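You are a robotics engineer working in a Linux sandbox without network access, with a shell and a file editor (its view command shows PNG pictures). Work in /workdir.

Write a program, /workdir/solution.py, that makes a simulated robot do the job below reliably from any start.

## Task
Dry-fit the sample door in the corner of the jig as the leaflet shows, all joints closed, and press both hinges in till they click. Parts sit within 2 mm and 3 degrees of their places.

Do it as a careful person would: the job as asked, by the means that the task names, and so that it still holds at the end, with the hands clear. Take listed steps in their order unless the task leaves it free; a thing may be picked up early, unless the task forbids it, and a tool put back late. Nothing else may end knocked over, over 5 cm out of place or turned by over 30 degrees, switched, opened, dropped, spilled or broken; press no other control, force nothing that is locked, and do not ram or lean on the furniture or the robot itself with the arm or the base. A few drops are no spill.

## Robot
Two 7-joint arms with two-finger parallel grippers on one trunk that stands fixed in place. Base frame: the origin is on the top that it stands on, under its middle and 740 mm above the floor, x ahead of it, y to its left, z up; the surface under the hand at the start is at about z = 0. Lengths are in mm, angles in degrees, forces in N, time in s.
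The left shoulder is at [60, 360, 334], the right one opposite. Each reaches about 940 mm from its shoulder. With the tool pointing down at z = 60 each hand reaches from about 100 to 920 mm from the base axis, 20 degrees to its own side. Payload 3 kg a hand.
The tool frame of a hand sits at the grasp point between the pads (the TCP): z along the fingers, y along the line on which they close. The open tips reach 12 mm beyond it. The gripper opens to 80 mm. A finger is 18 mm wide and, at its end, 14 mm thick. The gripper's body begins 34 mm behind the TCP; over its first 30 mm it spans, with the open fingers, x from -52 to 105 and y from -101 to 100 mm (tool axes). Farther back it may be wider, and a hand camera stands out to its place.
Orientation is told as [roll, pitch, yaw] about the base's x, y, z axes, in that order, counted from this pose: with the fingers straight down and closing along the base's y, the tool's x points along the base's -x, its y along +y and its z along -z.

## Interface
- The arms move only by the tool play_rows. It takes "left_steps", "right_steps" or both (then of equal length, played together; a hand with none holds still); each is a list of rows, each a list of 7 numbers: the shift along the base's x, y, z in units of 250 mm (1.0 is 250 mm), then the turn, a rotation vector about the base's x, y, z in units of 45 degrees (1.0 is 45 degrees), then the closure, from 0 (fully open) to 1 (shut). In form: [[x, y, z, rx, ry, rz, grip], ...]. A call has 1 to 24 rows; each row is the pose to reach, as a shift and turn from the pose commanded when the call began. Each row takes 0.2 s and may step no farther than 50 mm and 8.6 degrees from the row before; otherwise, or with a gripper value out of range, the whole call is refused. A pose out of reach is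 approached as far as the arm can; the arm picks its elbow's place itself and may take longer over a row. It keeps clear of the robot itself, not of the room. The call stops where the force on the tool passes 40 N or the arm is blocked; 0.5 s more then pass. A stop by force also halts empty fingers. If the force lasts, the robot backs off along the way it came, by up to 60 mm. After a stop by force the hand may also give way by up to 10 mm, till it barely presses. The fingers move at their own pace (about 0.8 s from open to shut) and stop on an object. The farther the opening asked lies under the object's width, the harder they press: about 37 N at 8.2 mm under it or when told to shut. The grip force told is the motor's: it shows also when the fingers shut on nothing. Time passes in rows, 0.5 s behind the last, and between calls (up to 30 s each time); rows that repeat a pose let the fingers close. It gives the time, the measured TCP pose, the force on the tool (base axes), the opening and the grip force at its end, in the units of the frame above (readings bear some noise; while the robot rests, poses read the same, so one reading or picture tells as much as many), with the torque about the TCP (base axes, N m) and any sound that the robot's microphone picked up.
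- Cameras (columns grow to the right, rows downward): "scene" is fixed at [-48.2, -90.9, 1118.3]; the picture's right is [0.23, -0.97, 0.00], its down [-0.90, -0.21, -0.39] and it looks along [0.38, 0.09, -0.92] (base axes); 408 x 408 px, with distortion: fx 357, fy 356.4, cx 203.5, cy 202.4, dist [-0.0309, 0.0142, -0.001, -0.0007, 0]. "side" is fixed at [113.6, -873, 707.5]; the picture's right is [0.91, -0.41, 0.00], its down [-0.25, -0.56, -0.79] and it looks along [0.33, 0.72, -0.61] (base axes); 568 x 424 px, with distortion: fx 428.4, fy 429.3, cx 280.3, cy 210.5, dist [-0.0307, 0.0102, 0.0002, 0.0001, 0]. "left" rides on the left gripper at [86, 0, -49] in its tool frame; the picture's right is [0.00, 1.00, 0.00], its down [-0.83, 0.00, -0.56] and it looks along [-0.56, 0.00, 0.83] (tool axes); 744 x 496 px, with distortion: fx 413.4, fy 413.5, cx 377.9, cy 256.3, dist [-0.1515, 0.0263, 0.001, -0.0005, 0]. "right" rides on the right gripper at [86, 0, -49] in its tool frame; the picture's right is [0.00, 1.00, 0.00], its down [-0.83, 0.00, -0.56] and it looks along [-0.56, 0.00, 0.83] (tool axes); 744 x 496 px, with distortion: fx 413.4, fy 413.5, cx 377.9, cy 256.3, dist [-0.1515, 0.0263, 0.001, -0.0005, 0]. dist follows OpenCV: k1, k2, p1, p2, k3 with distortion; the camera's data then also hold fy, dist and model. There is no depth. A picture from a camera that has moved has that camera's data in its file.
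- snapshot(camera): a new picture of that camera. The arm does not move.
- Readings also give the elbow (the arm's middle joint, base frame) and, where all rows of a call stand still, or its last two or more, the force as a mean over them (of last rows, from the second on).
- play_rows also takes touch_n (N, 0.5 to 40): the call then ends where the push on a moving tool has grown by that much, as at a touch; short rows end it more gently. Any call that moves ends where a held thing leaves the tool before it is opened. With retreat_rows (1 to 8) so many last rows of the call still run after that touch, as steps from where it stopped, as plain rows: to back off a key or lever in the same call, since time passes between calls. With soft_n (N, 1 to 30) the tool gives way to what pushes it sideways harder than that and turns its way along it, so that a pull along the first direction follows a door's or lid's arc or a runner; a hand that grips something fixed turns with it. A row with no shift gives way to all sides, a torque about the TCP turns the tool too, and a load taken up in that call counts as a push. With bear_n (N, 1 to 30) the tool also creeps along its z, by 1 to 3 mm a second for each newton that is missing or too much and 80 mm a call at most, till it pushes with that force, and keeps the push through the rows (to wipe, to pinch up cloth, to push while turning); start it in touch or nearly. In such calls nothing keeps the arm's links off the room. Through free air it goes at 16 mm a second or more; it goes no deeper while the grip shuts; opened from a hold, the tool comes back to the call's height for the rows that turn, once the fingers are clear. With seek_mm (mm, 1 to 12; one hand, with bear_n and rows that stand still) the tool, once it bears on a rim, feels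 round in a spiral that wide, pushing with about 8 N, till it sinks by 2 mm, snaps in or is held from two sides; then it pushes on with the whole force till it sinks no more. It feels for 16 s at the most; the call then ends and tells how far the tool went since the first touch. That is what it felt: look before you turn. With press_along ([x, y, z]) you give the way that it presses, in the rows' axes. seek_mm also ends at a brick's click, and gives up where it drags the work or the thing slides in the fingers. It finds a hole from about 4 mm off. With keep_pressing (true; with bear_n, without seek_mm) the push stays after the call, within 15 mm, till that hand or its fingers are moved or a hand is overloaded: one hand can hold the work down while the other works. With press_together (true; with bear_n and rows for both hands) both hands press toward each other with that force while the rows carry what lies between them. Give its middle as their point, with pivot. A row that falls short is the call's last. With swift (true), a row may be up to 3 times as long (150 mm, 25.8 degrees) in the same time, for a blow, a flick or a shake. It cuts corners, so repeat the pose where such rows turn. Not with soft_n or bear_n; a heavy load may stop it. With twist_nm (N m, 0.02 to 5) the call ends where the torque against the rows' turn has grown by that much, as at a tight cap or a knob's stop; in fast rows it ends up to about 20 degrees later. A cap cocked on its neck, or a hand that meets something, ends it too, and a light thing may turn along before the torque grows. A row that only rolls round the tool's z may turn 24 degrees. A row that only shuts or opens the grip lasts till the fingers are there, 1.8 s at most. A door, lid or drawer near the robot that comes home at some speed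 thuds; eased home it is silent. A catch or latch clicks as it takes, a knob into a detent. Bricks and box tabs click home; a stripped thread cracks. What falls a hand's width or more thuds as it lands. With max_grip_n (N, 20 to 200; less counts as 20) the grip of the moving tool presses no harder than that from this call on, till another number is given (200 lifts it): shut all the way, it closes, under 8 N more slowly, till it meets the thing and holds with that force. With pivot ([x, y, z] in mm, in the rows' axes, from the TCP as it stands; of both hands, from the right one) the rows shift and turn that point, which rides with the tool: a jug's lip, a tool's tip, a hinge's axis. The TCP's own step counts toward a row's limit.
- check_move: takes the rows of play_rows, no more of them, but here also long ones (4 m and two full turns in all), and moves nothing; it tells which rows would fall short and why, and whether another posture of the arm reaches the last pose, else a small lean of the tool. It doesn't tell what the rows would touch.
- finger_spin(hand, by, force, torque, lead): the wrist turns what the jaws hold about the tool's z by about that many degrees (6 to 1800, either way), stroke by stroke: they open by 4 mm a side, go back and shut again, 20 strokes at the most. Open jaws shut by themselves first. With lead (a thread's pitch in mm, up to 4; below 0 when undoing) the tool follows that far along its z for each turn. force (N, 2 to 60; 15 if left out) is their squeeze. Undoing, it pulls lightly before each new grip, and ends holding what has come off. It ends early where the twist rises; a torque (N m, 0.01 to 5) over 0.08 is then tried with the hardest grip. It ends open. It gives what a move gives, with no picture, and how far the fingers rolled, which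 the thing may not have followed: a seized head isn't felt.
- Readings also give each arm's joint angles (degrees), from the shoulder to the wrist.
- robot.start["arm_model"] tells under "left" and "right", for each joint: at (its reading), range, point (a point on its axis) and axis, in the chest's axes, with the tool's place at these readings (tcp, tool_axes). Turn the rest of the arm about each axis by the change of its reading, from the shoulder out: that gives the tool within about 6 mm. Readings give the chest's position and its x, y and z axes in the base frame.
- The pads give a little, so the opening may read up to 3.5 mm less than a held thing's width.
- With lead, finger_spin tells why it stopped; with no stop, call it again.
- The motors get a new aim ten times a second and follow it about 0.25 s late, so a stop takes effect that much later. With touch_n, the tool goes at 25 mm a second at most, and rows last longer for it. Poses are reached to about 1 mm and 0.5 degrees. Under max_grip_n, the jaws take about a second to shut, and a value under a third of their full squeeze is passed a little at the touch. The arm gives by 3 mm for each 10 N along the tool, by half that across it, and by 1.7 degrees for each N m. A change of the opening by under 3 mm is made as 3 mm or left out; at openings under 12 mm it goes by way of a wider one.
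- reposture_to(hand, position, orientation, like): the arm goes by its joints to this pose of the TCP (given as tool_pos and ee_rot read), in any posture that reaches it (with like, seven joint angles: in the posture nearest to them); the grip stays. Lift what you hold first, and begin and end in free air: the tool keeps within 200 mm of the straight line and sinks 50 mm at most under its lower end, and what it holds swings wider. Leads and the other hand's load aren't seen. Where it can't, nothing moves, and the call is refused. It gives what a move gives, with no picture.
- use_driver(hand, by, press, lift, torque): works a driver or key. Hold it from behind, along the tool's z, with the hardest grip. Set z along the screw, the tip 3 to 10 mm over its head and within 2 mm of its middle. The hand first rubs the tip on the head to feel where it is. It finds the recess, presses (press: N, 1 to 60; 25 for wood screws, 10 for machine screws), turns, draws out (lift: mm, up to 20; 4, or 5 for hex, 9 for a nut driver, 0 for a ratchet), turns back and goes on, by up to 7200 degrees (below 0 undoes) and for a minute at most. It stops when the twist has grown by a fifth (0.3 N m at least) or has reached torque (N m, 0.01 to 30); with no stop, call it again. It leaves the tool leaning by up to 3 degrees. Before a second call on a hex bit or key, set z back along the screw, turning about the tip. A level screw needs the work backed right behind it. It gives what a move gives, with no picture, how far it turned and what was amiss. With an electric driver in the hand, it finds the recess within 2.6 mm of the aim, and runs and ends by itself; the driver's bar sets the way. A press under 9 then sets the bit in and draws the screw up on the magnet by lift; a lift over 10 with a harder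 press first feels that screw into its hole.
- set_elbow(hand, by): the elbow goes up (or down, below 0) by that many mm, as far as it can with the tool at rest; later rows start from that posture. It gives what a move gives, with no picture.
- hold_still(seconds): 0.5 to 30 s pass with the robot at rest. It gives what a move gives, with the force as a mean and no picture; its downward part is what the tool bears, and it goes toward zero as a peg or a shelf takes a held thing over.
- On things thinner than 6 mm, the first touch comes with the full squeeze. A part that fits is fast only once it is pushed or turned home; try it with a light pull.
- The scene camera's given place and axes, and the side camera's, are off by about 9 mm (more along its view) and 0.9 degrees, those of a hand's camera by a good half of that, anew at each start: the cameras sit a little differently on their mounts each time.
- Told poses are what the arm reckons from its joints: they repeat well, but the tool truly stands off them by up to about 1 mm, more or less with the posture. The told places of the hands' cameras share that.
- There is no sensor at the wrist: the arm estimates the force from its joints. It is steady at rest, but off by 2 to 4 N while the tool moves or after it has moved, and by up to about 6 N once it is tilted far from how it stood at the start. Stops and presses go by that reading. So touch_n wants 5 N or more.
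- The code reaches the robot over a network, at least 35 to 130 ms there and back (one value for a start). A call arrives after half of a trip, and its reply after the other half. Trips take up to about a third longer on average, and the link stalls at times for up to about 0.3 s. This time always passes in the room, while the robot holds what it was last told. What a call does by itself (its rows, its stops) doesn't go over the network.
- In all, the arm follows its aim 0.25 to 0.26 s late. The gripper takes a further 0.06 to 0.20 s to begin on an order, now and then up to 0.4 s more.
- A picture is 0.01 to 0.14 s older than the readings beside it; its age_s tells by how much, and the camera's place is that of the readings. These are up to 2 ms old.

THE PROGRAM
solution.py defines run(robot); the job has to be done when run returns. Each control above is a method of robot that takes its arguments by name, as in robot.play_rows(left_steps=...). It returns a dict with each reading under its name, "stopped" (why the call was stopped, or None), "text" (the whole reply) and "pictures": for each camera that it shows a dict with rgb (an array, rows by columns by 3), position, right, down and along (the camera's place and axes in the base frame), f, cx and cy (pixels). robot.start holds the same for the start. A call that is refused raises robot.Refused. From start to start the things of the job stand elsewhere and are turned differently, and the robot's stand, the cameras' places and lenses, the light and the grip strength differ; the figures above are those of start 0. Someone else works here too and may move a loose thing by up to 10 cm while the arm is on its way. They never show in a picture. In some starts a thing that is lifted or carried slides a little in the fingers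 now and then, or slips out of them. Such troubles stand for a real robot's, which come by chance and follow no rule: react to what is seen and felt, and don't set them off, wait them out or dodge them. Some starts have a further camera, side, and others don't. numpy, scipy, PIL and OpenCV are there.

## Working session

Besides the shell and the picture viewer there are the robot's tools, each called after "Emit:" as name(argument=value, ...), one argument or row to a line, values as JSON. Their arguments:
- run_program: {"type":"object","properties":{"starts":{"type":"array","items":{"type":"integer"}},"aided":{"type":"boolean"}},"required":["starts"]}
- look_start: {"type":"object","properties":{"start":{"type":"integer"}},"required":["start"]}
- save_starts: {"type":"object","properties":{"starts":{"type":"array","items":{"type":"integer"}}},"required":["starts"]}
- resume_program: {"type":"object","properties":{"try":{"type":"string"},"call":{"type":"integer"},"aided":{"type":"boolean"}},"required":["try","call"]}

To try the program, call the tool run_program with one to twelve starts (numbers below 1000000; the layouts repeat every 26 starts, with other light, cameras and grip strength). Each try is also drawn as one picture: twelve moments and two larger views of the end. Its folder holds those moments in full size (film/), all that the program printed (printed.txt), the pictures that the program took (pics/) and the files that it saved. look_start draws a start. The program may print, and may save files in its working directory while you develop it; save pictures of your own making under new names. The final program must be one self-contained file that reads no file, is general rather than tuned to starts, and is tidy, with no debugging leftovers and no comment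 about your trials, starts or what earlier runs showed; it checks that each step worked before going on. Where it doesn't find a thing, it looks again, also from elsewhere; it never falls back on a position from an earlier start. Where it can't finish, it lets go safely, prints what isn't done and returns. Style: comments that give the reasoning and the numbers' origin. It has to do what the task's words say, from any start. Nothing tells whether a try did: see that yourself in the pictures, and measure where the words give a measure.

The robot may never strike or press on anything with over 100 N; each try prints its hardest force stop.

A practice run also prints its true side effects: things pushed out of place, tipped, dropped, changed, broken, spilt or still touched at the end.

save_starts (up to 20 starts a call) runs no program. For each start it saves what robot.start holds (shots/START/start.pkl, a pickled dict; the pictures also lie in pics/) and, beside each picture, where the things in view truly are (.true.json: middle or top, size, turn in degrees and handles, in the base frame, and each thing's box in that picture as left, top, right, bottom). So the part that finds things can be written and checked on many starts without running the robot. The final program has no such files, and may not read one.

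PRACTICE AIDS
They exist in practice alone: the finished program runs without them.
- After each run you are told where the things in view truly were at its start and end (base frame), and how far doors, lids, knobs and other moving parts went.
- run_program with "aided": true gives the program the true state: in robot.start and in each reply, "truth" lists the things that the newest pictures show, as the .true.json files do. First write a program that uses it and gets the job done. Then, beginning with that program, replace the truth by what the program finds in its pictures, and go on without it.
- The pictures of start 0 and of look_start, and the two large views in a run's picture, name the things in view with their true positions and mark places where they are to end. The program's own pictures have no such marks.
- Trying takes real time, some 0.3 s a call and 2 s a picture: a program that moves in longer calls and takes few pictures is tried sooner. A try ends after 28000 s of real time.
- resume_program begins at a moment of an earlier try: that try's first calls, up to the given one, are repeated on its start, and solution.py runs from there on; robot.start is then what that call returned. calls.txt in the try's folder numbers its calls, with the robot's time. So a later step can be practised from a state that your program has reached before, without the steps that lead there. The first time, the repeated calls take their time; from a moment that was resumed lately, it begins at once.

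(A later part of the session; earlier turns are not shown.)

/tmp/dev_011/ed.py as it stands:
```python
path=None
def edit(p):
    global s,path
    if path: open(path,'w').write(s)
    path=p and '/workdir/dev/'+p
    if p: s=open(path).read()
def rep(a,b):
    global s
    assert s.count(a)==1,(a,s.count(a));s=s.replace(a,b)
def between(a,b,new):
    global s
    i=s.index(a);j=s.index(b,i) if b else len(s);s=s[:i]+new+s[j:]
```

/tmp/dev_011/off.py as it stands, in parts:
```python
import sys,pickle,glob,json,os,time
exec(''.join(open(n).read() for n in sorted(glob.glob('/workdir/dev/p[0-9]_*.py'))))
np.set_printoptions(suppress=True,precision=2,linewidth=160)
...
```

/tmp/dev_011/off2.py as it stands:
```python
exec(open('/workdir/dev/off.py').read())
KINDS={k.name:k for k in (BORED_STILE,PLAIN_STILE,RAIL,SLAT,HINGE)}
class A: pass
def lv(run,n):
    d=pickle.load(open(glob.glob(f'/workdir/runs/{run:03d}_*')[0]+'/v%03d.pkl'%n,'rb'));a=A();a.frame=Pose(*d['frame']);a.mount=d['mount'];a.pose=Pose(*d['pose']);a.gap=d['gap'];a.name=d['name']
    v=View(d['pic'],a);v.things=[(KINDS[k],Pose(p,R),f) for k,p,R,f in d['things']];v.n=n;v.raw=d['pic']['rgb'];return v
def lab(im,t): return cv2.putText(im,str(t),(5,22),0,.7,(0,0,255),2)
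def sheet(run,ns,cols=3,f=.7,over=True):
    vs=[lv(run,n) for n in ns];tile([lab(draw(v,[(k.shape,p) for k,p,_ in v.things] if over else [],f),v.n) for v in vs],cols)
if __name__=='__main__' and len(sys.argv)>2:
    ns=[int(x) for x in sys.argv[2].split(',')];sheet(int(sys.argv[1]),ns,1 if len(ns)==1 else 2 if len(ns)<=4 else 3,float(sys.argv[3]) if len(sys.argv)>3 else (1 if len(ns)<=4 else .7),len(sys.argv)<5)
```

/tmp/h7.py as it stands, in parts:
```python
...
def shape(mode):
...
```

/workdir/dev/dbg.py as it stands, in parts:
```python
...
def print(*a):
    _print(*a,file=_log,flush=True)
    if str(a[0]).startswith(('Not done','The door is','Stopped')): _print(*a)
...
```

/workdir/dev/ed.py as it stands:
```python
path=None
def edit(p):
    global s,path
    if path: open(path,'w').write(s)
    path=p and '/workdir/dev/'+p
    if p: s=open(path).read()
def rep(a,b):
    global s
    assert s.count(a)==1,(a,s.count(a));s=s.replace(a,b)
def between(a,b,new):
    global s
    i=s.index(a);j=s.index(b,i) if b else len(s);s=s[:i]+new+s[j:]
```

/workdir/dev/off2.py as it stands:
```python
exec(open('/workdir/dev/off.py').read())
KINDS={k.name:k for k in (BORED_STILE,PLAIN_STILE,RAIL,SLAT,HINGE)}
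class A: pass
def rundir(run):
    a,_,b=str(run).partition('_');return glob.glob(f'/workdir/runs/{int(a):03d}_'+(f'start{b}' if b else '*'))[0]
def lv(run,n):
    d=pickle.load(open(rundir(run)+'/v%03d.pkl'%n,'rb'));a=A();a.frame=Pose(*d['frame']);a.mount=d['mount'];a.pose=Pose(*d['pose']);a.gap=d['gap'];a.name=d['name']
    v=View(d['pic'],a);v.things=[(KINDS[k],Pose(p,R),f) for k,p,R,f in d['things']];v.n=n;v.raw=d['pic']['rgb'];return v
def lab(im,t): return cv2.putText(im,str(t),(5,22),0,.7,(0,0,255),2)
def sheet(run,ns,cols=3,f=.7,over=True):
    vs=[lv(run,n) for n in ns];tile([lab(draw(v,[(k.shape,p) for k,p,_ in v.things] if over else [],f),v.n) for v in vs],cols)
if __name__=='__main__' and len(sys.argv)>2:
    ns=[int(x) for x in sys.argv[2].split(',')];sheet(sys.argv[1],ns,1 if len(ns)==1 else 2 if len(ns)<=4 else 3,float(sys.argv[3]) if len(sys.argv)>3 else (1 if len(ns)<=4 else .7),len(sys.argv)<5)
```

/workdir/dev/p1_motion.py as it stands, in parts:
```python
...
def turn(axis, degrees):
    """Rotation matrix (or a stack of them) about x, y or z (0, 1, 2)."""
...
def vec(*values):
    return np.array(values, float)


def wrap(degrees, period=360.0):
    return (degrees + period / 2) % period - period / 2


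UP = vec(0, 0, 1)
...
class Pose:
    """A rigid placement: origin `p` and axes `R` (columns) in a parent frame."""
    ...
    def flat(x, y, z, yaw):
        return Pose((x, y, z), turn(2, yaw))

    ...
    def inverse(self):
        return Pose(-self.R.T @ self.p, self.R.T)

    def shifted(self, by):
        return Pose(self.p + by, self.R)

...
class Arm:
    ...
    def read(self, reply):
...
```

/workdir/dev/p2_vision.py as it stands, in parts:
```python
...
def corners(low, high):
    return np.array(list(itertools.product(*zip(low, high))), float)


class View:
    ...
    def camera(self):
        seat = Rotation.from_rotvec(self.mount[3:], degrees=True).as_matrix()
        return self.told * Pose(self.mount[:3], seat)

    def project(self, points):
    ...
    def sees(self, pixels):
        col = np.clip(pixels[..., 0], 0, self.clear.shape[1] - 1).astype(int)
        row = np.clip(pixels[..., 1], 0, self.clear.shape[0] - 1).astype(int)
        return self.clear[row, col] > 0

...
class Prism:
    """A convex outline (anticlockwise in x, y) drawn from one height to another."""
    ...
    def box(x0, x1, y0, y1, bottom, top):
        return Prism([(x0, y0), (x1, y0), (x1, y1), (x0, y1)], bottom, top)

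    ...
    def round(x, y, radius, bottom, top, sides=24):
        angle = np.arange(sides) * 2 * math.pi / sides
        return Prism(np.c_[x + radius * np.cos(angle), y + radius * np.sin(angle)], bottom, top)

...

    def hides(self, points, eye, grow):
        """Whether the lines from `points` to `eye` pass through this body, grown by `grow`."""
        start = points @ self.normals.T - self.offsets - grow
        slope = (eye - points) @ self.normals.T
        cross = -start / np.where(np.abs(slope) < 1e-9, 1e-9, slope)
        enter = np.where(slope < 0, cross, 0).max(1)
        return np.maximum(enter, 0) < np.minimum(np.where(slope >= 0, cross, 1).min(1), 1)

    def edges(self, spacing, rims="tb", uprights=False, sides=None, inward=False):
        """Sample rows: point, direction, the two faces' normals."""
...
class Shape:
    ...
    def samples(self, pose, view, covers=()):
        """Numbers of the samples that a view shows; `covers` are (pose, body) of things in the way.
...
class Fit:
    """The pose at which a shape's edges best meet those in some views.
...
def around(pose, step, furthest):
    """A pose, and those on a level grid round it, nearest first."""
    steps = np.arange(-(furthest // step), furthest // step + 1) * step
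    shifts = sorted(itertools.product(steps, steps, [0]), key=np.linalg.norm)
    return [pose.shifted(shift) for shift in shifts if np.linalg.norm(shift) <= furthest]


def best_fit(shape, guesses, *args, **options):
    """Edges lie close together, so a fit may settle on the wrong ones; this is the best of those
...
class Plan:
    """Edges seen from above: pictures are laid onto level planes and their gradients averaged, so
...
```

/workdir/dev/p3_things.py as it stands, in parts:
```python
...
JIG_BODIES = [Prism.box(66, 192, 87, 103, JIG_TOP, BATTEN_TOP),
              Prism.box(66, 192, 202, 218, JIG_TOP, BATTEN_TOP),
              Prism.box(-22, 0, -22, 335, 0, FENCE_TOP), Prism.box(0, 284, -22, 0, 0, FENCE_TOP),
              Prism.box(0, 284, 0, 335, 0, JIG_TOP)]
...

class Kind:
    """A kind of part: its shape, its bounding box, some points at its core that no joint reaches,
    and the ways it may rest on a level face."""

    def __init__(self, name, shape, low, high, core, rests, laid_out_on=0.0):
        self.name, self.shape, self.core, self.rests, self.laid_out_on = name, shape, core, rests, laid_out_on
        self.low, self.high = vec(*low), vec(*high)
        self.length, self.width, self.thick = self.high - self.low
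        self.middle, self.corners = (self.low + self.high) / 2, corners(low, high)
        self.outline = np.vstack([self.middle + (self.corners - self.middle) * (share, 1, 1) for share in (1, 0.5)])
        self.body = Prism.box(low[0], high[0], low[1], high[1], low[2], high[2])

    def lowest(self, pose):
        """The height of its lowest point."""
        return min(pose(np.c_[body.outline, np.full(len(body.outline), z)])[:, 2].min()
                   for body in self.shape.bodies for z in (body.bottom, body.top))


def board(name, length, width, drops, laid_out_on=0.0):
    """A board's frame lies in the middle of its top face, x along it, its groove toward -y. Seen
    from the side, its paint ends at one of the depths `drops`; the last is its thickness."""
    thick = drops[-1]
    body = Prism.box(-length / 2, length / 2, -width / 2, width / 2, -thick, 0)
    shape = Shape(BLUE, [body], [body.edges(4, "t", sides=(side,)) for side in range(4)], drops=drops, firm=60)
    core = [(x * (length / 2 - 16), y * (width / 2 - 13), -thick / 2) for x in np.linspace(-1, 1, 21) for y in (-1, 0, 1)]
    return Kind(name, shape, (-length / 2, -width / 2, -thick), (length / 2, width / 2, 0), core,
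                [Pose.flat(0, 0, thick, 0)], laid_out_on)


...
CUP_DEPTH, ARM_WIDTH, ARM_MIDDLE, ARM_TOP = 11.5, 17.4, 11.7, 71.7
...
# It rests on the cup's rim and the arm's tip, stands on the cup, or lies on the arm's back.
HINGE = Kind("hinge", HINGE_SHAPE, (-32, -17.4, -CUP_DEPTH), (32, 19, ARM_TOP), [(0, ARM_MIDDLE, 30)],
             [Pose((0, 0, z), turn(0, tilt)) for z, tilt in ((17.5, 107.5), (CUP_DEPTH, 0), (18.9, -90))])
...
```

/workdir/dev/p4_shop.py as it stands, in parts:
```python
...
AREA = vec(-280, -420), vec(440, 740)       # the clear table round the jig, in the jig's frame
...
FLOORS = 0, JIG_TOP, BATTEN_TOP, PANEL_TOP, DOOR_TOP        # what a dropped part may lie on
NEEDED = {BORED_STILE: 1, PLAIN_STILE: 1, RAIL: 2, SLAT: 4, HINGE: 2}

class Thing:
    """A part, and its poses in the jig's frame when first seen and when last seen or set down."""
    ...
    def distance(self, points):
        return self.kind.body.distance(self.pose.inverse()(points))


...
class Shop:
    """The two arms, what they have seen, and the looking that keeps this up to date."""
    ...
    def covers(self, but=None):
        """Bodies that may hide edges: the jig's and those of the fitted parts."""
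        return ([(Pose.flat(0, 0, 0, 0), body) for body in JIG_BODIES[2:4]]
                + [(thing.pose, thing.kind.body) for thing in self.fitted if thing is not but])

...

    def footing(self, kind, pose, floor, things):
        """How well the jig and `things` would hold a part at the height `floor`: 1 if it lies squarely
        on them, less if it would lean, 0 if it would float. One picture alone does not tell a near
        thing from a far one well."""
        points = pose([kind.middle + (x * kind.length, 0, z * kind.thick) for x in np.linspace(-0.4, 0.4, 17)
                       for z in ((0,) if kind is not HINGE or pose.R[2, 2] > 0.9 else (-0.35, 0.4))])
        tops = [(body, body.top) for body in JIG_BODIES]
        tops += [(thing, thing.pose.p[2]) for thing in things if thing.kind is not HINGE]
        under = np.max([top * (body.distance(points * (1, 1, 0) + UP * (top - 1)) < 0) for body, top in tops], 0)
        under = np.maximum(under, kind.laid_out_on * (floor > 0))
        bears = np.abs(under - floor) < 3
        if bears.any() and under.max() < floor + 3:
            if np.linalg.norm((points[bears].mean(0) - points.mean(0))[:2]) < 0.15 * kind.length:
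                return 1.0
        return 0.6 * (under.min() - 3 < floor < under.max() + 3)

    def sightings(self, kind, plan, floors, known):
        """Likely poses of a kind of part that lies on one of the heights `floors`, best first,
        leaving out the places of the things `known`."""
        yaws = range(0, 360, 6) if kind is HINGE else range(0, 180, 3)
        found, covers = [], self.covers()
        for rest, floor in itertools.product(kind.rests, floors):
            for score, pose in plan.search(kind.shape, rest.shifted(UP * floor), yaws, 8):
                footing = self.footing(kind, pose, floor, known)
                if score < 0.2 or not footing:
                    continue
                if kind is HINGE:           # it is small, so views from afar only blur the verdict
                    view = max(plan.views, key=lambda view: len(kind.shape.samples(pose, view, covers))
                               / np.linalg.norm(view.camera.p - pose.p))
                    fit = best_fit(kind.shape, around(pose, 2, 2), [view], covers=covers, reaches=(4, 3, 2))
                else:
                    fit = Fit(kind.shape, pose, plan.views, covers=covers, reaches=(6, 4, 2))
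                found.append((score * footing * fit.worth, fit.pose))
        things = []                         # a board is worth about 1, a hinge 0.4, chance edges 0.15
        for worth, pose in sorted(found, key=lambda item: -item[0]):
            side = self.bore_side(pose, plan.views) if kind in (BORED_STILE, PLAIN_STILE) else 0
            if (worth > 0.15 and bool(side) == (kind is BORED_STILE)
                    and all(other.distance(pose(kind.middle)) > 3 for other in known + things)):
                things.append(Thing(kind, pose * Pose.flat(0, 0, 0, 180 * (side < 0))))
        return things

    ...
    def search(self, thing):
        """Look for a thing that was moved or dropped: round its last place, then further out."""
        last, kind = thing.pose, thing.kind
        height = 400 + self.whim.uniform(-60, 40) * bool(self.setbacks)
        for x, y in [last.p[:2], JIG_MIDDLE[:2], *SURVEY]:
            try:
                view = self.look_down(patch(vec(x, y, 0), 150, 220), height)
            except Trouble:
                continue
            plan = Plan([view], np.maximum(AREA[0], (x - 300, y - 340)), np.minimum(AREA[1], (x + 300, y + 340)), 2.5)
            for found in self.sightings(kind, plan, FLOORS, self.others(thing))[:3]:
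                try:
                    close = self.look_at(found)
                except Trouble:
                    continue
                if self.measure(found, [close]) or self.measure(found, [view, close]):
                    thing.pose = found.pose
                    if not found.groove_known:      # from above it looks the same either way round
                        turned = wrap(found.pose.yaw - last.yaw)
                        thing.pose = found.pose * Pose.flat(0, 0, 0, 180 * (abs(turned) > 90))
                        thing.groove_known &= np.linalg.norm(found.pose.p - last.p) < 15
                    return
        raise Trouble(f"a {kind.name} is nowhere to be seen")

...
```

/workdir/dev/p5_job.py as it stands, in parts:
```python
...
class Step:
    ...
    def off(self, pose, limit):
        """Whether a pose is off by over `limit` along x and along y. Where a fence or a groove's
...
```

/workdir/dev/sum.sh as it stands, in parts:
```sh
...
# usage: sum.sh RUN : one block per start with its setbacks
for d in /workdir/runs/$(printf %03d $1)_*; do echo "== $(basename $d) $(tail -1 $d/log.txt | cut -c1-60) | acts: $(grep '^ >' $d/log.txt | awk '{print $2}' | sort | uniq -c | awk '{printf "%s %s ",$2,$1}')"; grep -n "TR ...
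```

View /tmp/l.png

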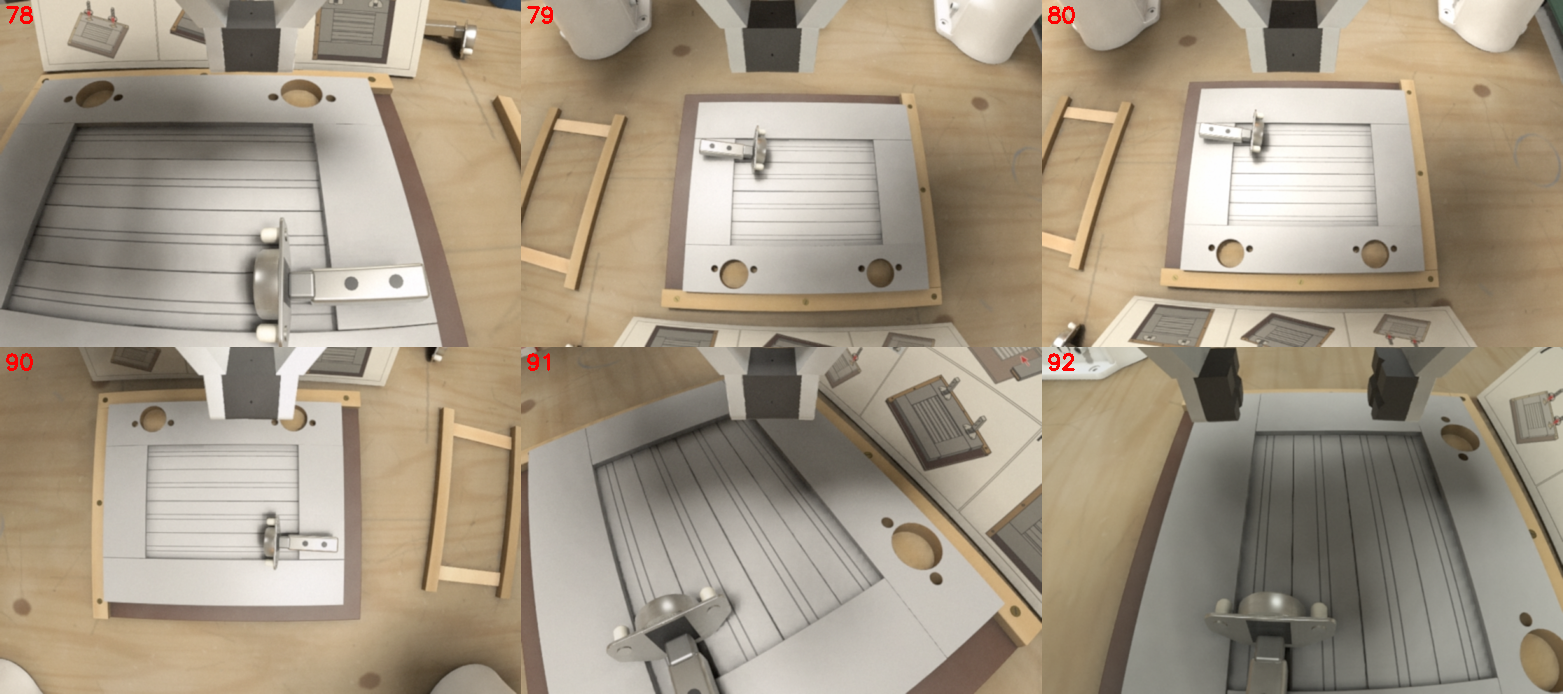

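```bash
cd /workdir && cat > /tmp/h8.py <<'E'
import sys
sys.argv=sys.argv[:1]
exec(open('/workdir/dev/off2.py').read())
def shop(v):
    s=Shop.__new__(Shop);s.loose=[];s.fitted=[]
    for k,p,f in v.things:
        if f: s.fitted.append(Thing(k,p))
        elif k is not HINGE or p.p[0]<0: s.loose.append(Thing(k,p))
    return s
if __name__=='__main__':
  for n in (79,80,90,93):
    v=lv('38_161',n);s=shop(v);x,y=160,190
    plan = Plan([v], np.maximum(AREA[0], (x - 300, y - 340)), np.minimum(AREA[1], (x + 300, y + 340)), 2.5)
    t=time.time();kind=HINGE;covers=s.covers();found=[]
    for (ri,rest), floor in itertools.product(enumerate(kind.rests), FLOORS):
        for score, pose in plan.search(kind.shape, rest.shifted(UP * floor), range(0,360,6), 8):
            footing = s.footing(kind, pose, floor, s.fitted+s.loose)
            near=np.linalg.norm(pose((0,5,30))[:2]-(178,246))<25
            if (score < 0.2 or not footing) and not near: continue
            fit = best_fit(kind.shape, around(pose, 2, 2), [v], covers=covers, reaches=(4, 3, 2))
            found.append((round(score*footing*fit.worth,3),round(score,2),footing,round(fit.worth,2),ri,floor,fit.pose.p.round(),round(fit.pose.yaw),near))
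    print(n,time.time()-t)
    for i,f in enumerate(sorted(found,key=lambda f:-f[0])):
        if i<4 or f[-1] and f[4]==2: print('  ',i,f)
E
OMP_NUM_THREADS=2 python3 /tmp/h8.py
```

```text
79 7.005110740661621
   0 (np.float64(0.181), 0.31, 1.0, np.float64(0.58), 2, np.float64(24.6), array([157., 201.,  44.]), 179, np.False_)
   1 (np.float64(0.167), 0.34, 1.0, np.float64(0.49), 1, np.float64(31.0), array([ 17., 238.,  42.]), -123, np.False_)
   2 (np.float64(0.139), 0.34, 1.0, np.float64(0.41), 1, np.float64(31.0), array([ 15., 208.,  42.]), -87, np.False_)
   3 (np.float64(0.13), 0.32, 1.0, np.float64(0.41), 1, np.float64(24.6), array([133., 238.,  36.]), 165, np.False_)
   4 (np.float64(0.123), 0.33, np.float64(0.6), np.float64(0.62), 2, np.float64(24.6), array([171., 219.,  44.]), -3, np.True_)
   10 (np.float64(0.112), 0.32, np.float64(0.6), np.float64(0.57), 2, np.float64(31.0), array([163., 216.,  50.]), -3, np.True_)
   47 (np.float64(0.048), 0.31, np.float64(0.6), np.float64(0.26), 2, 18.6, array([170., 292.,  38.]), -177, np.True_)
   49 (np.float64(0.044), 0.31, np.float64(0.6), np.float64(0.24), 2, np.float64(24.6), array([171., 289.,  44.]), 180, np.True_)
   51 (np.float64(0.041), 0.3, np.float64(0.6), np.float64(0.23), 2, np.float64(31.0), array([169., 290.,  50.]), 180, np.True_)
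   58 (np.float64(0.0), 0.33, np.float64(0.0), np.float64(1.12), 2, 0, array([178., 218.,  19.]), -1, np.True_)
   59 (np.float64(0.0), 0.33, np.float64(0.0), np.float64(0.62), 2, 0, array([169., 294.,  19.]), -173, np.True_)
   60 (np.float64(0.0), 0.39, np.float64(0.0), np.float64(0.83), 2, 12.0, array([175., 217.,  31.]), -1, np.True_)
   61 (np.float64(0.0), 0.35, np.float64(0.0), np.float64(0.32), 2, 12.0, array([177., 291.,  31.]), -176, np.True_)
   62 (np.float64(0.0), 0.35, np.float64(0.0), np.float64(0.65), 2, 18.6, array([173., 220.,  38.]), -3, np.True_)
80 7.800962924957275
   0 (np.float64(0.165), 0.34, 1.0, np.float64(0.49), 1, np.float64(31.0), array([14., 71., 42.]), -87, np.False_)
   1 (np.float64(0.145), 0.38, 1.0, np.float64(0.38), 2, 0, array([ 24., 470.,  19.]), -99, np.False_)
   2 (np.float64(0.14), 0.41, np.float64(0.6), np.float64(0.56), 2, np.float64(24.6), array([171., 216.,  44.]), -3, np.True_)
   3 (np.float64(0.137), 0.34, 1.0, np.float64(0.41), 1, np.float64(31.0), array([ 13., 224.,  42.]), -94, np.False_)
   9 (np.float64(0.11), 0.35, np.float64(0.6), np.float64(0.53), 2, np.float64(31.0), array([168., 215.,  50.]), -3, np.True_)
   24 (np.float64(0.062), 0.33, np.float64(0.6), np.float64(0.31), 2, np.float64(24.6), array([169., 280.,  44.]), 176, np.True_)
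   25 (np.float64(0.061), 0.31, np.float64(0.6), np.float64(0.32), 2, 18.6, array([177., 286.,  38.]), 175, np.True_)
   38 (np.float64(0.056), 0.33, np.float64(0.6), np.float64(0.28), 2, np.float64(31.0), array([171., 281.,  50.]), 178, np.True_)
   65 (np.float64(0.0), 0.34, np.float64(0.0), np.float64(0.93), 2, 0, array([187., 205.,  19.]), -5, np.True_)
   66 (np.float64(0.0), 0.34, np.float64(0.0), np.float64(0.5), 2, 0, array([165., 294.,  19.]), -170, np.True_)
   67 (np.float64(0.0), 0.41, np.float64(0.0), np.float64(0.73), 2, 12.0, array([176., 217.,  31.]), 1, np.True_)
   68 (np.float64(0.0), 0.33, np.float64(0.0), np.float64(0.35), 2, 12.0, array([179., 288.,  31.]), 171, np.True_)
   69 (np.float64(0.0), 0.38, np.float64(0.0), np.float64(0.55), 2, 18.6, array([174., 217.,  38.]), -2, np.True_)
90 7.103369951248169
   0 (np.float64(0.217), 0.33, 1.0, np.float64(0.66), 1, np.float64(24.6), array([155., 235.,  36.]), -176, np.False_)
   1 (np.float64(0.179), 0.32, 1.0, np.float64(0.55), 1, np.float64(24.6), array([155., 212.,  36.]), -112, np.False_)
   2 (np.float64(0.154), 0.43, np.float64(0.6), np.float64(0.59), 1, np.float64(24.6), array([187., 235.,  36.]), 84, np.True_)
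   3 (np.float64(0.145), 0.38, np.float64(0.6), np.float64(0.64), 0, np.float64(24.6), array([174., 214.,  42.]), 176, np.True_)
   8 (np.float64(0.109), 0.34, np.float64(0.6), np.float64(0.53), 2, np.float64(24.6), array([174., 216.,  44.]), -5, np.True_)
   9 (np.float64(0.105), 0.36, np.float64(0.6), np.float64(0.48), 2, np.float64(31.0), array([173., 214.,  50.]), -6, np.True_)
   62 (np.float64(0.0), 0.33, np.float64(0.0), np.float64(1.04), 2, 0, array([172., 216.,  19.]), -3, np.True_)
   63 (np.float64(0.0), 0.29, np.float64(0.0), np.float64(0.55), 2, 0, array([156., 294.,  19.]), -175, np.True_)
   64 (np.float64(0.0), 0.35, np.float64(0.0), np.float64(0.54), 2, 12.0, array([170., 217.,  31.]), -2, np.True_)
   65 (np.float64(0.0), 0.33, np.float64(0.0), np.float64(0.49), 2, 18.6, array([175., 216.,  38.]), -8, np.True_)
93 7.819253921508789
   0 (np.float64(0.171), 0.37, 1.0, np.float64(0.47), 1, np.float64(24.6), array([167., 217.,  36.]), -2, np.False_)
   1 (np.float64(0.162), 0.36, 1.0, np.float64(0.45), 1, np.float64(31.0), array([183., 263.,  42.]), -99, np.True_)
   2 (np.float64(0.155), 0.38, np.float64(0.6), np.float64(0.68), 2, np.float64(24.6), array([178., 216.,  44.]), -5, np.True_)
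   3 (np.float64(0.131), 0.28, 1.0, np.float64(0.47), 1, np.float64(24.6), array([140., 215.,  36.]), -87, np.False_)
   5 (np.float64(0.121), 0.33, np.float64(0.6), np.float64(0.62), 2, 18.6, array([178., 217.,  38.]), -2, np.True_)
   9 (np.float64(0.109), 0.32, np.float64(0.6), np.float64(0.56), 2, np.float64(31.0), array([163., 215.,  50.]), -3, np.True_)
   37 (np.float64(0.06), 0.32, np.float64(0.6), np.float64(0.31), 2, np.float64(31.0), array([180., 295.,  50.]), -180, np.True_)
   48 (np.float64(0.052), 0.31, np.float64(0.6), np.float64(0.29), 2, np.float64(24.6), array([165., 282.,  44.]), 178, np.True_)
   67 (np.float64(0.0), 0.36, np.float64(0.0), np.float64(0.97), 2, 0, array([177., 220.,  19.]), -4, np.True_)
   68 (np.float64(0.0), 0.32, np.float64(0.0), np.float64(0.31), 2, 0, array([215., 293.,  19.]), 172, np.True_)
   69 (np.float64(0.0), 0.35, np.float64(0.0), np.float64(0.61), 2, 12.0, array([174., 211.,  31.]), 14, np.True_)
```

```bash
cd /workdir && cat > /tmp/h9.py <<'E'
import sys
sys.argv=sys.argv[:1]
exec(open('/tmp/h8.py').read().split("if __name__")[0])
LE=[a*s for a in (0,1,2,3,4.5,6,8,10,13,16,20,25) for s in ((1,-1) if a else (1,))]
LEANS=np.array([(a,b,0) for a in LE for b in LE if math.hypot(a,b)<26])
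for k in NEEDED:
    k.skin=np.vstack([b.edges(5,'tb',True)[:,:3] for b in k.shape.bodies]);k.centre=vec(0,6,20) if k is HINGE else k.middle
def settle(kind,pose,things,table=0):
    centre=pose(kind.centre)
    spins=Rotation.from_rotvec(LEANS@turn(2,pose.yaw).T,degrees=True).as_matrix()
    skin=pose(kind.skin)-centre
    points=centre+skin@spins.transpose(0,2,1)
    under=np.full(points.shape[:2],float(table))
    for body,top in [(b,b.top) for b in JIG_BODIES]+[(t,t.pose.p[2]) for t in things if t.kind is not HINGE]:
        if body.distance(centre*(1,1,0)+UP*(top-1))<kind.length:
            under=np.maximum(under,top*(body.distance(points*(1,1,0)+UP*(top-1))<0))
    lifts=(under-points[...,2]).max(1)
    k=(lifts+np.linalg.norm(LEANS,axis=1)/30).argmin()
    R=spins[k]@pose.R
    return Pose(centre+UP*lifts[k]-R@kind.centre,R)
def tl(p): return round(math.degrees(math.acos(np.clip(p.R[2,2],-1,1))),1)
if __name__=='__main__':
  for k in NEEDED:
    for r in k.rests:
        p=settle(k,Pose.flat(-200,0,5,30)*r,[]);print(k.name,p.p.round(1),tl(p),tl(r))
  for n in (79,80,90,93):
    v=lv('38_161',n);s=shop(v);x,y=160,190
    plan = Plan([v], np.maximum(AREA[0], (x - 300, y - 340)), np.minimum(AREA[1], (x + 300, y + 340)), 2.5)
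    t=time.time();kind=HINGE;covers=s.covers();found=[]
    for (ri,rest), floor in itertools.product(enumerate(kind.rests), FLOORS):
        for score, pose in plan.search(kind.shape, rest.shifted(UP * floor), range(0,360,6), 8):
            st=settle(kind,pose,s.fitted+s.loose)
            near=np.linalg.norm(pose((0,5,30))[:2]-(178,246))<25
            if score < 0.2 or abs(st(kind.centre)[2]-pose(kind.centre)[2])>6.5: continue
            fit = best_fit(kind.shape, around(st, 2, 2), [v], covers=covers, reaches=(4, 3, 2))
            found.append((round(float(score*fit.worth),3),round(score,2),round(float(fit.worth),2),ri,float(floor),fit.pose.p.round(),round(fit.pose.yaw),tl(fit.pose),bool(near)))
    print(n,time.time()-t)
    for i,f in enumerate(sorted(found,key=lambda f:-f[0])):
        if i<4 or f[-1] and f[3]==2: print('  ',i,f)
E
OMP_NUM_THREADS=2 python3 /tmp/h9.py
```

```text
bored stile [-200.    0.   19.] 0.0 0.0
plain stile [-200.    0.   19.] 0.0 0.0
rail [-200.    0.   19.] 0.0 0.0
slat [-200.    0.    6.] 0.0 0.0
hinge [-200.     0.    17.2] 107.5 107.5
hinge [-200.     0.    11.5] 0.0 0.0
hinge [-200.     0.    18.9] 90.0 90.0
79 15.119288921356201
   0 (0.187, 0.33, 0.57, 2, 24.6, array([171., 218.,  45.]), 0, 80.0, True)
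   1 (0.181, 0.3, 0.6, 2, 18.6, array([157., 201.,  44.]), 179, 90.0, False)
   2 (0.181, 0.31, 0.58, 2, 24.6, array([157., 201.,  44.]), 179, 90.0, False)
   3 (0.174, 0.32, 0.54, 0, 31.0, array([174., 252.,  48.]), -95, 107.5, False)
   7 (0.165, 0.32, 0.51, 2, 31.0, array([171., 217.,  44.]), 1, 80.0, True)
   21 (0.1, 0.31, 0.32, 2, 24.6, array([172., 286.,  50.]), -179, 90.0, True)
   42 (0.068, 0.3, 0.23, 2, 31.0, array([169., 290.,  50.]), 180, 90.0, True)
80 14.974183320999146
   0 (0.224, 0.41, 0.54, 2, 24.6, array([171., 216.,  45.]), 1, 82.0, True)
   1 (0.215, 0.34, 0.63, 0, 24.6, array([169., 213.,  42.]), 168, 101.5, True)
   2 (0.192, 0.32, 0.59, 0, 31.0, array([169., 212.,  42.]), 168, 101.5, True)
   3 (0.183, 0.35, 0.53, 2, 31.0, array([171., 216.,  45.]), 1, 82.0, True)
   25 (0.106, 0.33, 0.32, 2, 24.6, array([172., 282.,  50.]), 176, 90.0, True)
   30 (0.094, 0.33, 0.28, 2, 31.0, array([171., 281.,  50.]), 178, 90.0, True)
90 15.475845098495483
   0 (0.233, 0.38, 0.61, 0, 24.6, array([174., 212.,  43.]), 174, 102.9, True)
   1 (0.21, 0.35, 0.61, 1, 18.6, array([140., 213.,  36.]), -87, 0.0, False)
   2 (0.209, 0.38, 0.55, 0, 31.0, array([176., 215.,  43.]), -179, 102.9, True)
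   3 (0.188, 0.32, 0.6, 0, 24.6, array([177., 252.,  48.]), -92, 107.5, False)
   5 (0.17, 0.36, 0.47, 2, 31.0, array([171., 218.,  44.]), -4, 80.0, True)
   7 (0.162, 0.34, 0.47, 2, 24.6, array([171., 218.,  44.]), -4, 80.0, True)
93 16.218212604522705
   0 (0.319, 0.38, 0.84, 2, 24.6, array([178., 218.,  44.]), -4, 80.0, True)
   1 (0.197, 0.35, 0.56, 0, 31.0, array([178., 211.,  43.]), 178, 102.9, True)
   2 (0.189, 0.4, 0.47, 1, 31.0, array([169., 216.,  36.]), -6, 0.0, False)
   3 (0.185, 0.38, 0.49, 1, 18.6, array([168., 216.,  36.]), -6, 0.0, False)
   5 (0.182, 0.32, 0.56, 2, 31.0, array([163., 217.,  44.]), -2, 80.0, True)
   28 (0.1, 0.32, 0.31, 2, 31.0, array([180., 295.,  50.]), -180, 90.0, True)
   37 (0.081, 0.31, 0.27, 2, 24.6, array([164., 281.,  50.]), -179, 90.0, True)
```

```bash
cd /workdir && cat > /tmp/h10.py <<'E'
exec(open('/tmp/h9.py').read().split("if __name__=='__main__':\n  for k in NEEDED")[0])
for cell in (1.5,2.5):
  for n in (78,91,92,94,95,104,79,80,90):
    v=lv('38_161',n);s=shop(v);x,y=165,225
    plan = Plan([v], (x - 70, y - 70),(x + 70, y + 70), cell)
    t=time.time();kind=HINGE;covers=s.covers();found=[]
    for (ri,rest), floor in itertools.product(enumerate(kind.rests), FLOORS):
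        for score, pose in plan.search(kind.shape, rest.shifted(UP * floor), range(0,360,6), 8):
            st=settle(kind,pose,s.fitted+s.loose)
            near=np.linalg.norm(pose((0,5,30))[:2]-(178,246))<25
            if score < 0.2 or abs(st(kind.centre)[2]-pose(kind.centre)[2])>6.5: continue
            fit = best_fit(kind.shape, around(st, 4, 4), [v], covers=covers, reaches=(5, 3, 2))
            found.append((round(float(score*fit.worth),3),round(score,2),round(float(fit.worth),2),ri,float(floor),fit.pose.p.round(),round(fit.pose.yaw),tl(fit.pose),bool(near)))
    print(cell,n,round(time.time()-t))
    for i,f in enumerate(sorted(found,key=lambda f:-f[0])):
        if i<2 or f[-1] and f[3]==2 and abs(f[6])<20 and i<9: print('  ',i,f)
E
OMP_NUM_THREADS=2 python3 /tmp/h10.py | cut -c1-110
```

```text
1.5 78 20
   0 (0.205, 0.35, 0.58, 2, 24.6, array([180., 216.,  44.]), 0, 80.0, True)
   1 (0.198, 0.34, 0.58, 2, 31.0, array([180., 216.,  44.]), 0, 80.0, True)
1.5 91 19
   0 (0.11, 0.28, 0.39, 2, 18.6, array([127., 203.,  44.]), -90, 90.0, False)
   1 (0.108, 0.24, 0.45, 0, 18.6, array([125., 201.,  42.]), 88, 107.5, False)
1.5 92 19
   0 (0.166, 0.44, 0.38, 1, 31.0, array([178., 226.,  41.]), 0, 25.0, True)
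   1 (0.163, 0.43, 0.38, 1, 24.6, array([178., 226.,  41.]), 0, 25.0, True)
1.5 94 19
   0 (0.237, 0.3, 0.8, 2, 31.0, array([178., 217.,  44.]), -1, 80.0, True)
   1 (0.165, 0.31, 0.53, 2, 24.6, array([179., 207.,  44.]), 180, 90.0, False)
1.5 95 20
   0 (0.284, 0.47, 0.61, 2, 24.6, array([178., 219.,  44.]), -1, 80.0, True)
   1 (0.246, 0.4, 0.61, 2, 31.0, array([178., 219.,  44.]), -1, 80.0, True)
1.5 104 17
   0 (0.113, 0.28, 0.4, 1, 24.6, array([186., 186.,  36.]), 84, 1.0, False)
   1 (0.108, 0.34, 0.31, 1, 31.0, array([177., 226.,  41.]), 1, 25.0, True)
1.5 79 19
   0 (0.312, 0.39, 0.8, 2, 24.6, array([178., 217.,  44.]), -4, 80.0, True)
   1 (0.296, 0.38, 0.77, 2, 31.0, array([178., 217.,  44.]), -4, 80.0, True)
1.5 80 18
   0 (0.294, 0.37, 0.79, 2, 24.6, array([178., 217.,  44.]), -4, 80.0, True)
   1 (0.251, 0.4, 0.63, 2, 31.0, array([171., 217.,  44.]), 2, 80.0, True)
1.5 90 19
   0 (0.318, 0.35, 0.9, 2, 31.0, array([178., 219.,  44.]), -3, 80.0, True)
   1 (0.303, 0.47, 0.65, 0, 24.6, array([177., 217.,  43.]), 177, 102.9, True)
   3 (0.268, 0.35, 0.77, 2, 24.6, array([177., 218.,  44.]), -2, 80.0, True)
2.5 78 19
   0 (0.213, 0.4, 0.53, 2, 24.6, array([178., 228.,  50.]), -1, 90.0, True)
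   1 (0.198, 0.37, 0.53, 2, 31.0, array([178., 228.,  50.]), -1, 90.0, True)
   2 (0.19, 0.27, 0.71, 2, 24.6, array([196., 214.,  50.]), -1, 90.0, True)
   7 (0.133, 0.28, 0.47, 2, 31.0, array([191., 214.,  48.]), -5, 87.0, True)
2.5 91 18
   0 (0.104, 0.29, 0.36, 0, 31.0, array([177., 237.,  45.]), -1, 110.5, False)
   1 (0.095, 0.23, 0.4, 1, 18.6, array([127., 194.,  36.]), -87, 0.0, False)
2.5 92 18
   0 (0.134, 0.41, 0.33, 1, 31.0, array([178., 218.,  41.]), -2, 25.0, True)
   1 (0.126, 0.39, 0.33, 1, 24.6, array([178., 218.,  41.]), -2, 25.0, True)
2.5 94 19
   0 (0.11, 0.32, 0.35, 1, 31.0, array([125., 228.,  36.]), -180, 0.0, False)
   1 (0.109, 0.33, 0.33, 1, 18.6, array([171., 212.,  36.]), -70, 0.0, False)
2.5 95 18
   0 (0.15, 0.38, 0.4, 2, 31.0, array([177., 218.,  45.]), 0, 82.0, True)
   1 (0.115, 0.36, 0.32, 0, 24.6, array([177., 212.,  43.]), 179, 102.9, True)
   3 (0.099, 0.31, 0.32, 2, 24.6, array([173., 218.,  44.]), -6, 80.0, True)
2.5 104 18
   0 (0.158, 0.38, 0.41, 1, 31.0, array([179., 220.,  41.]), 14, 25.0, True)
   1 (0.142, 0.34, 0.41, 1, 18.6, array([179., 220.,  41.]), 14, 25.0, True)
2.5 79 19
   0 (0.2, 0.37, 0.54, 0, 24.6, array([169., 213.,  42.]), 178, 101.5, True)
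   1 (0.184, 0.32, 0.57, 2, 31.0, array([171., 218.,  44.]), 0, 80.0, True)
   2 (0.183, 0.32, 0.57, 2, 24.6, array([171., 218.,  45.]), 0, 80.0, True)
2.5 80 18
   0 (0.238, 0.41, 0.58, 2, 24.6, array([174., 217.,  45.]), -2, 82.0, True)
   1 (0.206, 0.34, 0.61, 0, 24.6, array([169., 213.,  42.]), 168, 101.5, True)
   5 (0.185, 0.34, 0.54, 2, 31.0, array([170., 216.,  45.]), 1, 82.0, True)
2.5 90 18
   0 (0.247, 0.35, 0.71, 1, 18.6, array([141., 213.,  36.]), -90, 0.0, False)
   1 (0.232, 0.38, 0.61, 0, 24.6, array([177., 217.,  43.]), 177, 102.9, True)
   2 (0.218, 0.36, 0.6, 2, 31.0, array([175., 218.,  44.]), -6, 80.0, True)
   4 (0.208, 0.34, 0.6, 2, 24.6, array([175., 218.,  44.]), -6, 80.0, True)
```

```bash
cd /workdir && rm -rf dev/old38 && mkdir dev/old38 && cp dev/p[0-5]_*.py dev/old38/ && cat > /tmp/e.py <<'E'
exec(open('/workdir/dev/ed.py').read())
edit('p3_things.py')
between("class Kind:","def board(",'''class Kind:
    """A kind of part: its shape, its bounding box, some points at its core that no joint reaches
    (their mean is its centre of mass), and the ways it may rest on a level face."""

    def __init__(self, name, shape, low, high, core, rests, laid_out_on=0.0):
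        self.name, self.shape, self.core, self.rests, self.laid_out_on = name, shape, core, rests, laid_out_on
        self.low, self.high = vec(*low), vec(*high)
        self.length, self.width, self.thick = self.high - self.low
        self.middle, self.corners = (self.low + self.high) / 2, corners(low, high)
        self.outline = np.vstack([self.middle + (self.corners - self.middle) * (share, 1, 1) for share in (1, 0.5)])
        self.body = Prism.box(low[0], high[0], low[1], high[1], low[2], high[2])
        self.skin = np.vstack([body.edges(self.length / 25, "tb", True)[:, :3] for body in shape.bodies])
        self.centre = np.mean(core, 0)

    def lowest(self, pose):
        """The height of its lowest point."""
        return pose(self.skin)[:, 2].min()


''')
rep("[(0, ARM_MIDDLE, 30)],","[(0, 0, -4), (0, ARM_MIDDLE, 43)],")
edit('p4_shop.py')
rep('''NEEDED = {''','''LEANS = vec(*itertools.product(*[np.sinh(np.linspace(-2.4, 2.4, 21)) * 4.6] * 2, [0]))     # finer near level
NEEDED = {''')
between("    def footing(","        things = []  ",'''    def settle(self, kind, pose, things, table):
        """How a part would lie if it were let down at `pose` onto the jig and `things`: in the lean of
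        up to 25 degrees that puts its centre lowest. An overlap within the pose's error is none."""
        centre, error = pose(kind.centre), 1.5 + kind.length / 100
        spins = Rotation.from_rotvec(LEANS @ turn(2, pose.yaw).T, degrees=True).as_matrix()
        points = centre + (pose(kind.skin) - centre) @ spins.transpose(0, 2, 1)
        under = np.full(points.shape[:2], table)
        supports = [(Pose.flat(0, 0, 0, 0), body) for body in JIG_BODIES]
        supports += [(thing.pose, thing.kind.body) for thing in things if thing.kind is not HINGE]
        for place, body in supports:
            if body.beside(place.inverse()(centre)) < kind.length:
                over = body.beside(place.inverse()(points)) < -error
                under = np.maximum(under, over * (place.p[2] + body.top))
        lifts = (under - points[..., 2]).max(1)
        best = (lifts + np.linalg.norm(LEANS, axis=1) / 30).argmin()
        axes = spins[best] @ pose.R
        return Pose(centre + UP * lifts[best] - axes @ kind.centre, axes)

    def sightings(self, kind, plan, floors, known):
        """Likely poses of a kind of part that lies on one of the heights `floors`, best first,
        leaving out the places of the things `known`. One picture does not tell a near thing from a
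        far one well, so a match counts only at about the height at which the thing would rest."""
        yaws = range(0, 360, 6) if kind is HINGE else range(0, 180, 3)
        found, covers = [], self.covers()
        for rest, floor in itertools.product(kind.rests, floors):
            for score, match in plan.search(kind.shape, rest.shifted(UP * floor), yaws, 8):
                pose = self.settle(kind, match, known, kind.laid_out_on * (floor > 0))
                if score < 0.2 or abs(pose(kind.centre) - match(kind.centre))[2] > 6.5:
                    continue
                if kind is HINGE:           # it is small, so views from afar only blur the verdict
                    view = max(plan.views, key=lambda view: len(kind.shape.samples(pose, view, covers))
                               / np.linalg.norm(view.camera.p - pose.p))
                    fit = best_fit(kind.shape, around(pose, 3, 3), [view], covers=covers, reaches=(4, 3, 2))
                else:
                    fit = Fit(kind.shape, pose, plan.views, covers=covers, reaches=(6, 4, 2))
                found.append((score * fit.worth, fit.pose))
''')
rep('''            plan = Plan([view], np.maximum(AREA[0], (x - 300, y - 340)), np.minimum(AREA[1], (x + 300, y + 340)), 2.5)
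''','''            # On the door's white paint, a hinge shows only by thin lines.
            plan = Plan([view], np.maximum(AREA[0], (x - 300, y - 340)), np.minimum(AREA[1], (x + 300, y + 340)),
                        1.5 if kind is HINGE else 2.5)
''')
edit('p2_vision.py')
rep('''    def hides(self''','''    def beside(self, points):
        """The distance from its outline, seen along z."""
        return (points @ self.sides.T - self.offsets[:-2]).max(-1)

    def hides(self''')
edit(None)
E
python3 /tmp/e.py; cat > /tmp/s1.py <<'E'
import sys,glob
ver=sys.argv[1];runs=sys.argv[2:];sys.argv=sys.argv[:1]
src=open('/workdir/dev/off.py').read()
if ver=='old': src=src.replace('/workdir/dev/p[0-9]_*.py','/workdir/dev/old38/p[0-9]_*.py')
exec(src);exec(open('/workdir/dev/off2.py').read().split('\n',1)[1])
def tl(p): return round(math.degrees(math.acos(np.clip(p.R[2,2],-1,1))))
for run in runs:
  for d in sorted(glob.glob(f'/workdir/runs/{int(run):03d}_*')):
    if '> search' not in open(d+'/log.txt').read(): continue
    r=run+'_'+d.split('start')[1];ns=[int(f[-7:-4]) for f in sorted(glob.glob(d+'/v*.pkl'))];vs=[lv(r,n) for n in ns];done=set()
    for i,v in enumerate(vs):
        if v.camera.p[2]<335 or len(v.things)<10 or v.camera.p[2]>445: continue
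        hit=None
        for w in vs[i+1:i+5]:
            for k,p,f in w.things:
                if not any(k is k2 and np.linalg.norm(p.p-p2.p)<1e-6 for k2,p2,_ in v.things) and not f: hit=hit or (w.n,k,p,w)
            if hit: break
        if not hit or hit[0] in done: continue
        m,kind,true,w=hit
        if not v.sees(v.project(true(kind.middle))) or abs(v.camera.p[2]-400)>62: continue
        old=[t for t in v.things if not any(t[0] is k2 and np.linalg.norm(t[1].p-p2.p)<1e-6 for k2,p2,_ in w.things)]
        if len(old)!=1: continue
        done.add(m)
        s=Shop.__new__(Shop);s.loose=[];s.fitted=[]
        for t in v.things:
            if t is not old[0]: (s.fitted if t[2] else s.loose).append(Thing(t[0],t[1]))
        e=v.camera;c=e.p-e.R[:,2]*e.p[2]/e.R[2,2];x,y=(c[:2]+e.p[:2])/2
        t0=time.time()
        plan=Plan([v],np.maximum(AREA[0],(x-300,y-340)),np.minimum(AREA[1],(x+300,y+340)),1.5 if kind is HINGE and ver!='old' else 2.5)
        f=s.sightings(kind,plan,FLOORS,s.loose+s.fitted)
        rank=[j for j,t in enumerate(f) if np.linalg.norm((t.pose(kind.middle)-true(kind.middle))[:2])<12 and abs(wrap(t.pose.yaw-true.yaw,180))<10 and abs(tl(t.pose)-tl(true))<20]
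        print(r,v.n,kind.name,true.p.round(),tl(true),'rank',rank[:1],'of',len(f),(f[rank[0]].pose.p.round(),tl(f[rank[0]].pose)) if rank else '','%.0fs'%(time.time()-t0),flush=True)
E
(OMP_NUM_THREADS=1 timeout 560 python3 /tmp/s1.py old 38 32 30 > /tmp/s_old.txt 2>&1 &) ; OMP_NUM_THREADS=1 timeout 560 python3 /tmp/s1.py new 38 32 30 > /tmp/s_new.txt 2>&1; cut -c1-120 /tmp/s_old.txt; echo; cut -c1-120 /tmp/s_new.txt
```

```text
38_154 54 slat [213. 172.  18.] 0 rank [0] of 1 (array([213., 173.,  18.]), 0) 1s
38_154 69 rail [ 206. -253.   19.] 0 rank [0] of 2 (array([ 206., -252.,   19.]), 0) 1s
38_154 79 plain stile [ 112. -113.   19.] 0 rank [0] of 1 (array([ 113., -113.,   19.]), 0) 1s
38_155 61 rail [159. 277.  31.] 0 rank [0] of 6 (array([158., 277.,  31.]), 0) 1s
38_156 23 bored stile [165. -85.  19.] 0 rank [0] of 1 (array([166., -85.,  19.]), 0) 1s
38_156 74 plain stile [ 122. -192.   19.] 0 rank [0] of 1 (array([ 122., -192.,   19.]), 0) 1s
38_157 23 bored stile [ 34. 162.  31.] 0 rank [0] of 1 (array([ 34., 162.,  31.]), 0) 1s
38_157 75 hinge [-66. 636.  18.] 108 rank [0] of 2 (array([-66., 637.,  18.]), 108) 4s
38_159 23 bored stile [129. -92.  19.] 0 rank [] of 1  1s
38_161 71 hinge [-109.  558.   18.] 108 rank [0] of 4 (array([-109.,  558.,   18.]), 108) 5s
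38_161 118 hinge [178. 215.  44.] 90 rank [0] of 1 (array([178., 218.,  38.]), 90) 7s
38_161 135 hinge [178. 215.  44.] 90 rank [] of 2  15s
38_161 166 hinge [224. 439.  37.] 95 rank [0] of 1 (array([223., 443.,  19.]), 90) 4s
38_161 181 hinge [178. 218.  44.] 77 rank [] of 1  4s
38_161 189 hinge [128. 101.  44.] 90 rank [0] of 1 (array([128., 101.,  44.]), 90) 7s

38_154 54 slat [213. 172.  18.] 0 rank [0] of 1 (array([213., 173.,  18.]), 0) 2s
38_154 69 rail [ 206. -253.   19.] 0 rank [0] of 3 (array([ 206., -252.,   19.]), 0) 1s
38_154 79 plain stile [ 112. -113.   19.] 0 rank [0] of 1 (array([ 113., -113.,   19.]), 0) 2s
38_155 61 rail [159. 277.  31.] 0 rank [0] of 7 (array([158., 278.,  37.]), 12) 2s
38_156 23 bored stile [165. -85.  19.] 0 rank [0] of 1 (array([166., -85.,  19.]), 0) 2s
38_156 74 plain stile [ 122. -192.   19.] 0 rank [0] of 1 (array([ 122., -192.,   19.]), 0) 2s
38_157 23 bored stile [ 34. 162.  31.] 0 rank [0] of 1 (array([ 34., 162.,  31.]), 0) 2s
38_157 75 hinge [-66. 636.  18.] 108 rank [0] of 2 (array([-66., 637.,  17.]), 108) 6s
38_159 23 bored stile [129. -92.  19.] 0 rank [] of 1  2s
38_161 71 hinge [-109.  558.   18.] 108 rank [0] of 4 (array([-109.,  558.,   17.]), 108) 19s
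```

```bash
cd /workdir && uptime; ps aux --sort=-%cpu | head -4 | cut -c1-150; cat > /tmp/e.py <<'E'
exec(open('/workdir/dev/ed.py').read())
edit('p3_things.py')
rep("[(0, 0, -4), (0, ARM_MIDDLE, 43)],","[(0, 6, 20)],")
edit('p4_shop.py')
between("    def settle(","    def sightings(",'''    def settle(self, kind, pose, things, table):
        """How a part would lie if it were let down at `pose` onto the jig and `things`: in the lean of
        up to 25 degrees that puts its centre clearly lowest. It is not borne by what it overlaps
        by no more than the pose's error or, among boards, the depth of a joint."""
        centre, error = pose(kind.centre), 1.5 + kind.length / 100
        spins = Rotation.from_rotvec(LEANS @ turn(2, pose.yaw).T, degrees=True).as_matrix()
        points = centre + (pose(kind.skin) - centre) @ spins.transpose(0, 2, 1)
        under = np.full(points.shape[:2], table)
        supports = [(Pose.flat(0, 0, 0, 0), body, error) for body in JIG_BODIES]
        supports += [(thing.pose, thing.kind.body, error + 10 * (kind is not HINGE))
                     for thing in things if thing.kind is not HINGE]
        for place, body, overlap in supports:
            if body.beside(place.inverse()(centre)) < kind.length * 0.9:
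                over = body.beside(place.inverse()(points)) < -overlap
                under = np.maximum(under, over * (place.p[2] + body.top))
        lifts = (under - points[..., 2]).max(1)
        best = (lifts + np.linalg.norm(LEANS, axis=1) * kind.length / 1500).argmin()
        axes = spins[best] @ pose.R
        return Pose(centre + UP * lifts[best] - axes @ kind.centre, axes)

''')
edit(None)
E
python3 /tmp/e.py; cat > /tmp/t1.py <<'E'
import sys
sys.argv=sys.argv[:1]
exec(open('/tmp/h8.py').read().split("if __name__")[0])
t=time.time();v=lv('38_161',80);print(time.time()-t);s=shop(v);x,y=160,190
import cProfile,pstats
plan = Plan([v], np.maximum(AREA[0], (x - 300, y - 340)), np.minimum(AREA[1], (x + 300, y + 340)), 1.5)
cProfile.run('f=s.sightings(HINGE,plan,FLOORS,s.loose+s.fitted)','/tmp/prof')
pstats.Stats('/tmp/prof').sort_stats('cumtime').print_stats(9)
print([(t.pose.p.round(),round(t.pose.yaw)) for t in f],len(HINGE.skin))
E
OMP_NUM_THREADS=1 python3 /tmp/t1.py | cut -c1-150 | grep -v '^$'
```

```text
 21:29:08 up 19:44,  0 users,  load average: 2.20, 3.13, 2.06
USER       PID %CPU %MEM    VSZ   RSS TTY      STAT START   TIME COMMAND
root        51  0.6  0.0      0     0 ?        S    01:44   7:38 [kswapd0]
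root         1  0.3  0.3  67300 14796 ?        S<Ll 01:44   4:14 /process_api --firecracker-init --addr 0.0.0.0:2024 --max-ws-buffer-size 32768 --bloc
0.00867319107055664
Thu Dec 31 21:29:32 2026    /tmp/prof
         4603069 function calls (4596562 primitive calls) in 23.727 seconds
   Ordered by: cumulative time
   List reduced from 319 to 9 due to restriction <9>
   ncalls  tottime  percall  cumtime  percall filename:lineno(function)
        1    0.000    0.000   23.727   23.727 {built-in method builtins.exec}
        1    0.000    0.000   23.727   23.727 <string>:1(<module>)
        1    0.039    0.039   23.727   23.727 <string>:1192(sightings)
      120    0.955    0.008   13.656    0.114 <string>:1172(settle)
     2125    3.040    0.001   10.832    0.005 <string>:598(beside)
   118959    8.639    0.000    8.639    0.000 {method 'reduce' of 'numpy.ufunc' objects}
    21602    0.016    0.000    7.920    0.000 {method 'max' of 'numpy.ndarray' objects}
       44    0.003    0.000    5.950    0.135 <string>:743(best_fit)
[(array([178., 217.,  44.]), -3), (array([159., 227.,  43.]), -101), (array([155., 209.,  44.]), -179), (array([14., 71., 42.]), -87), (array([171., 2
```

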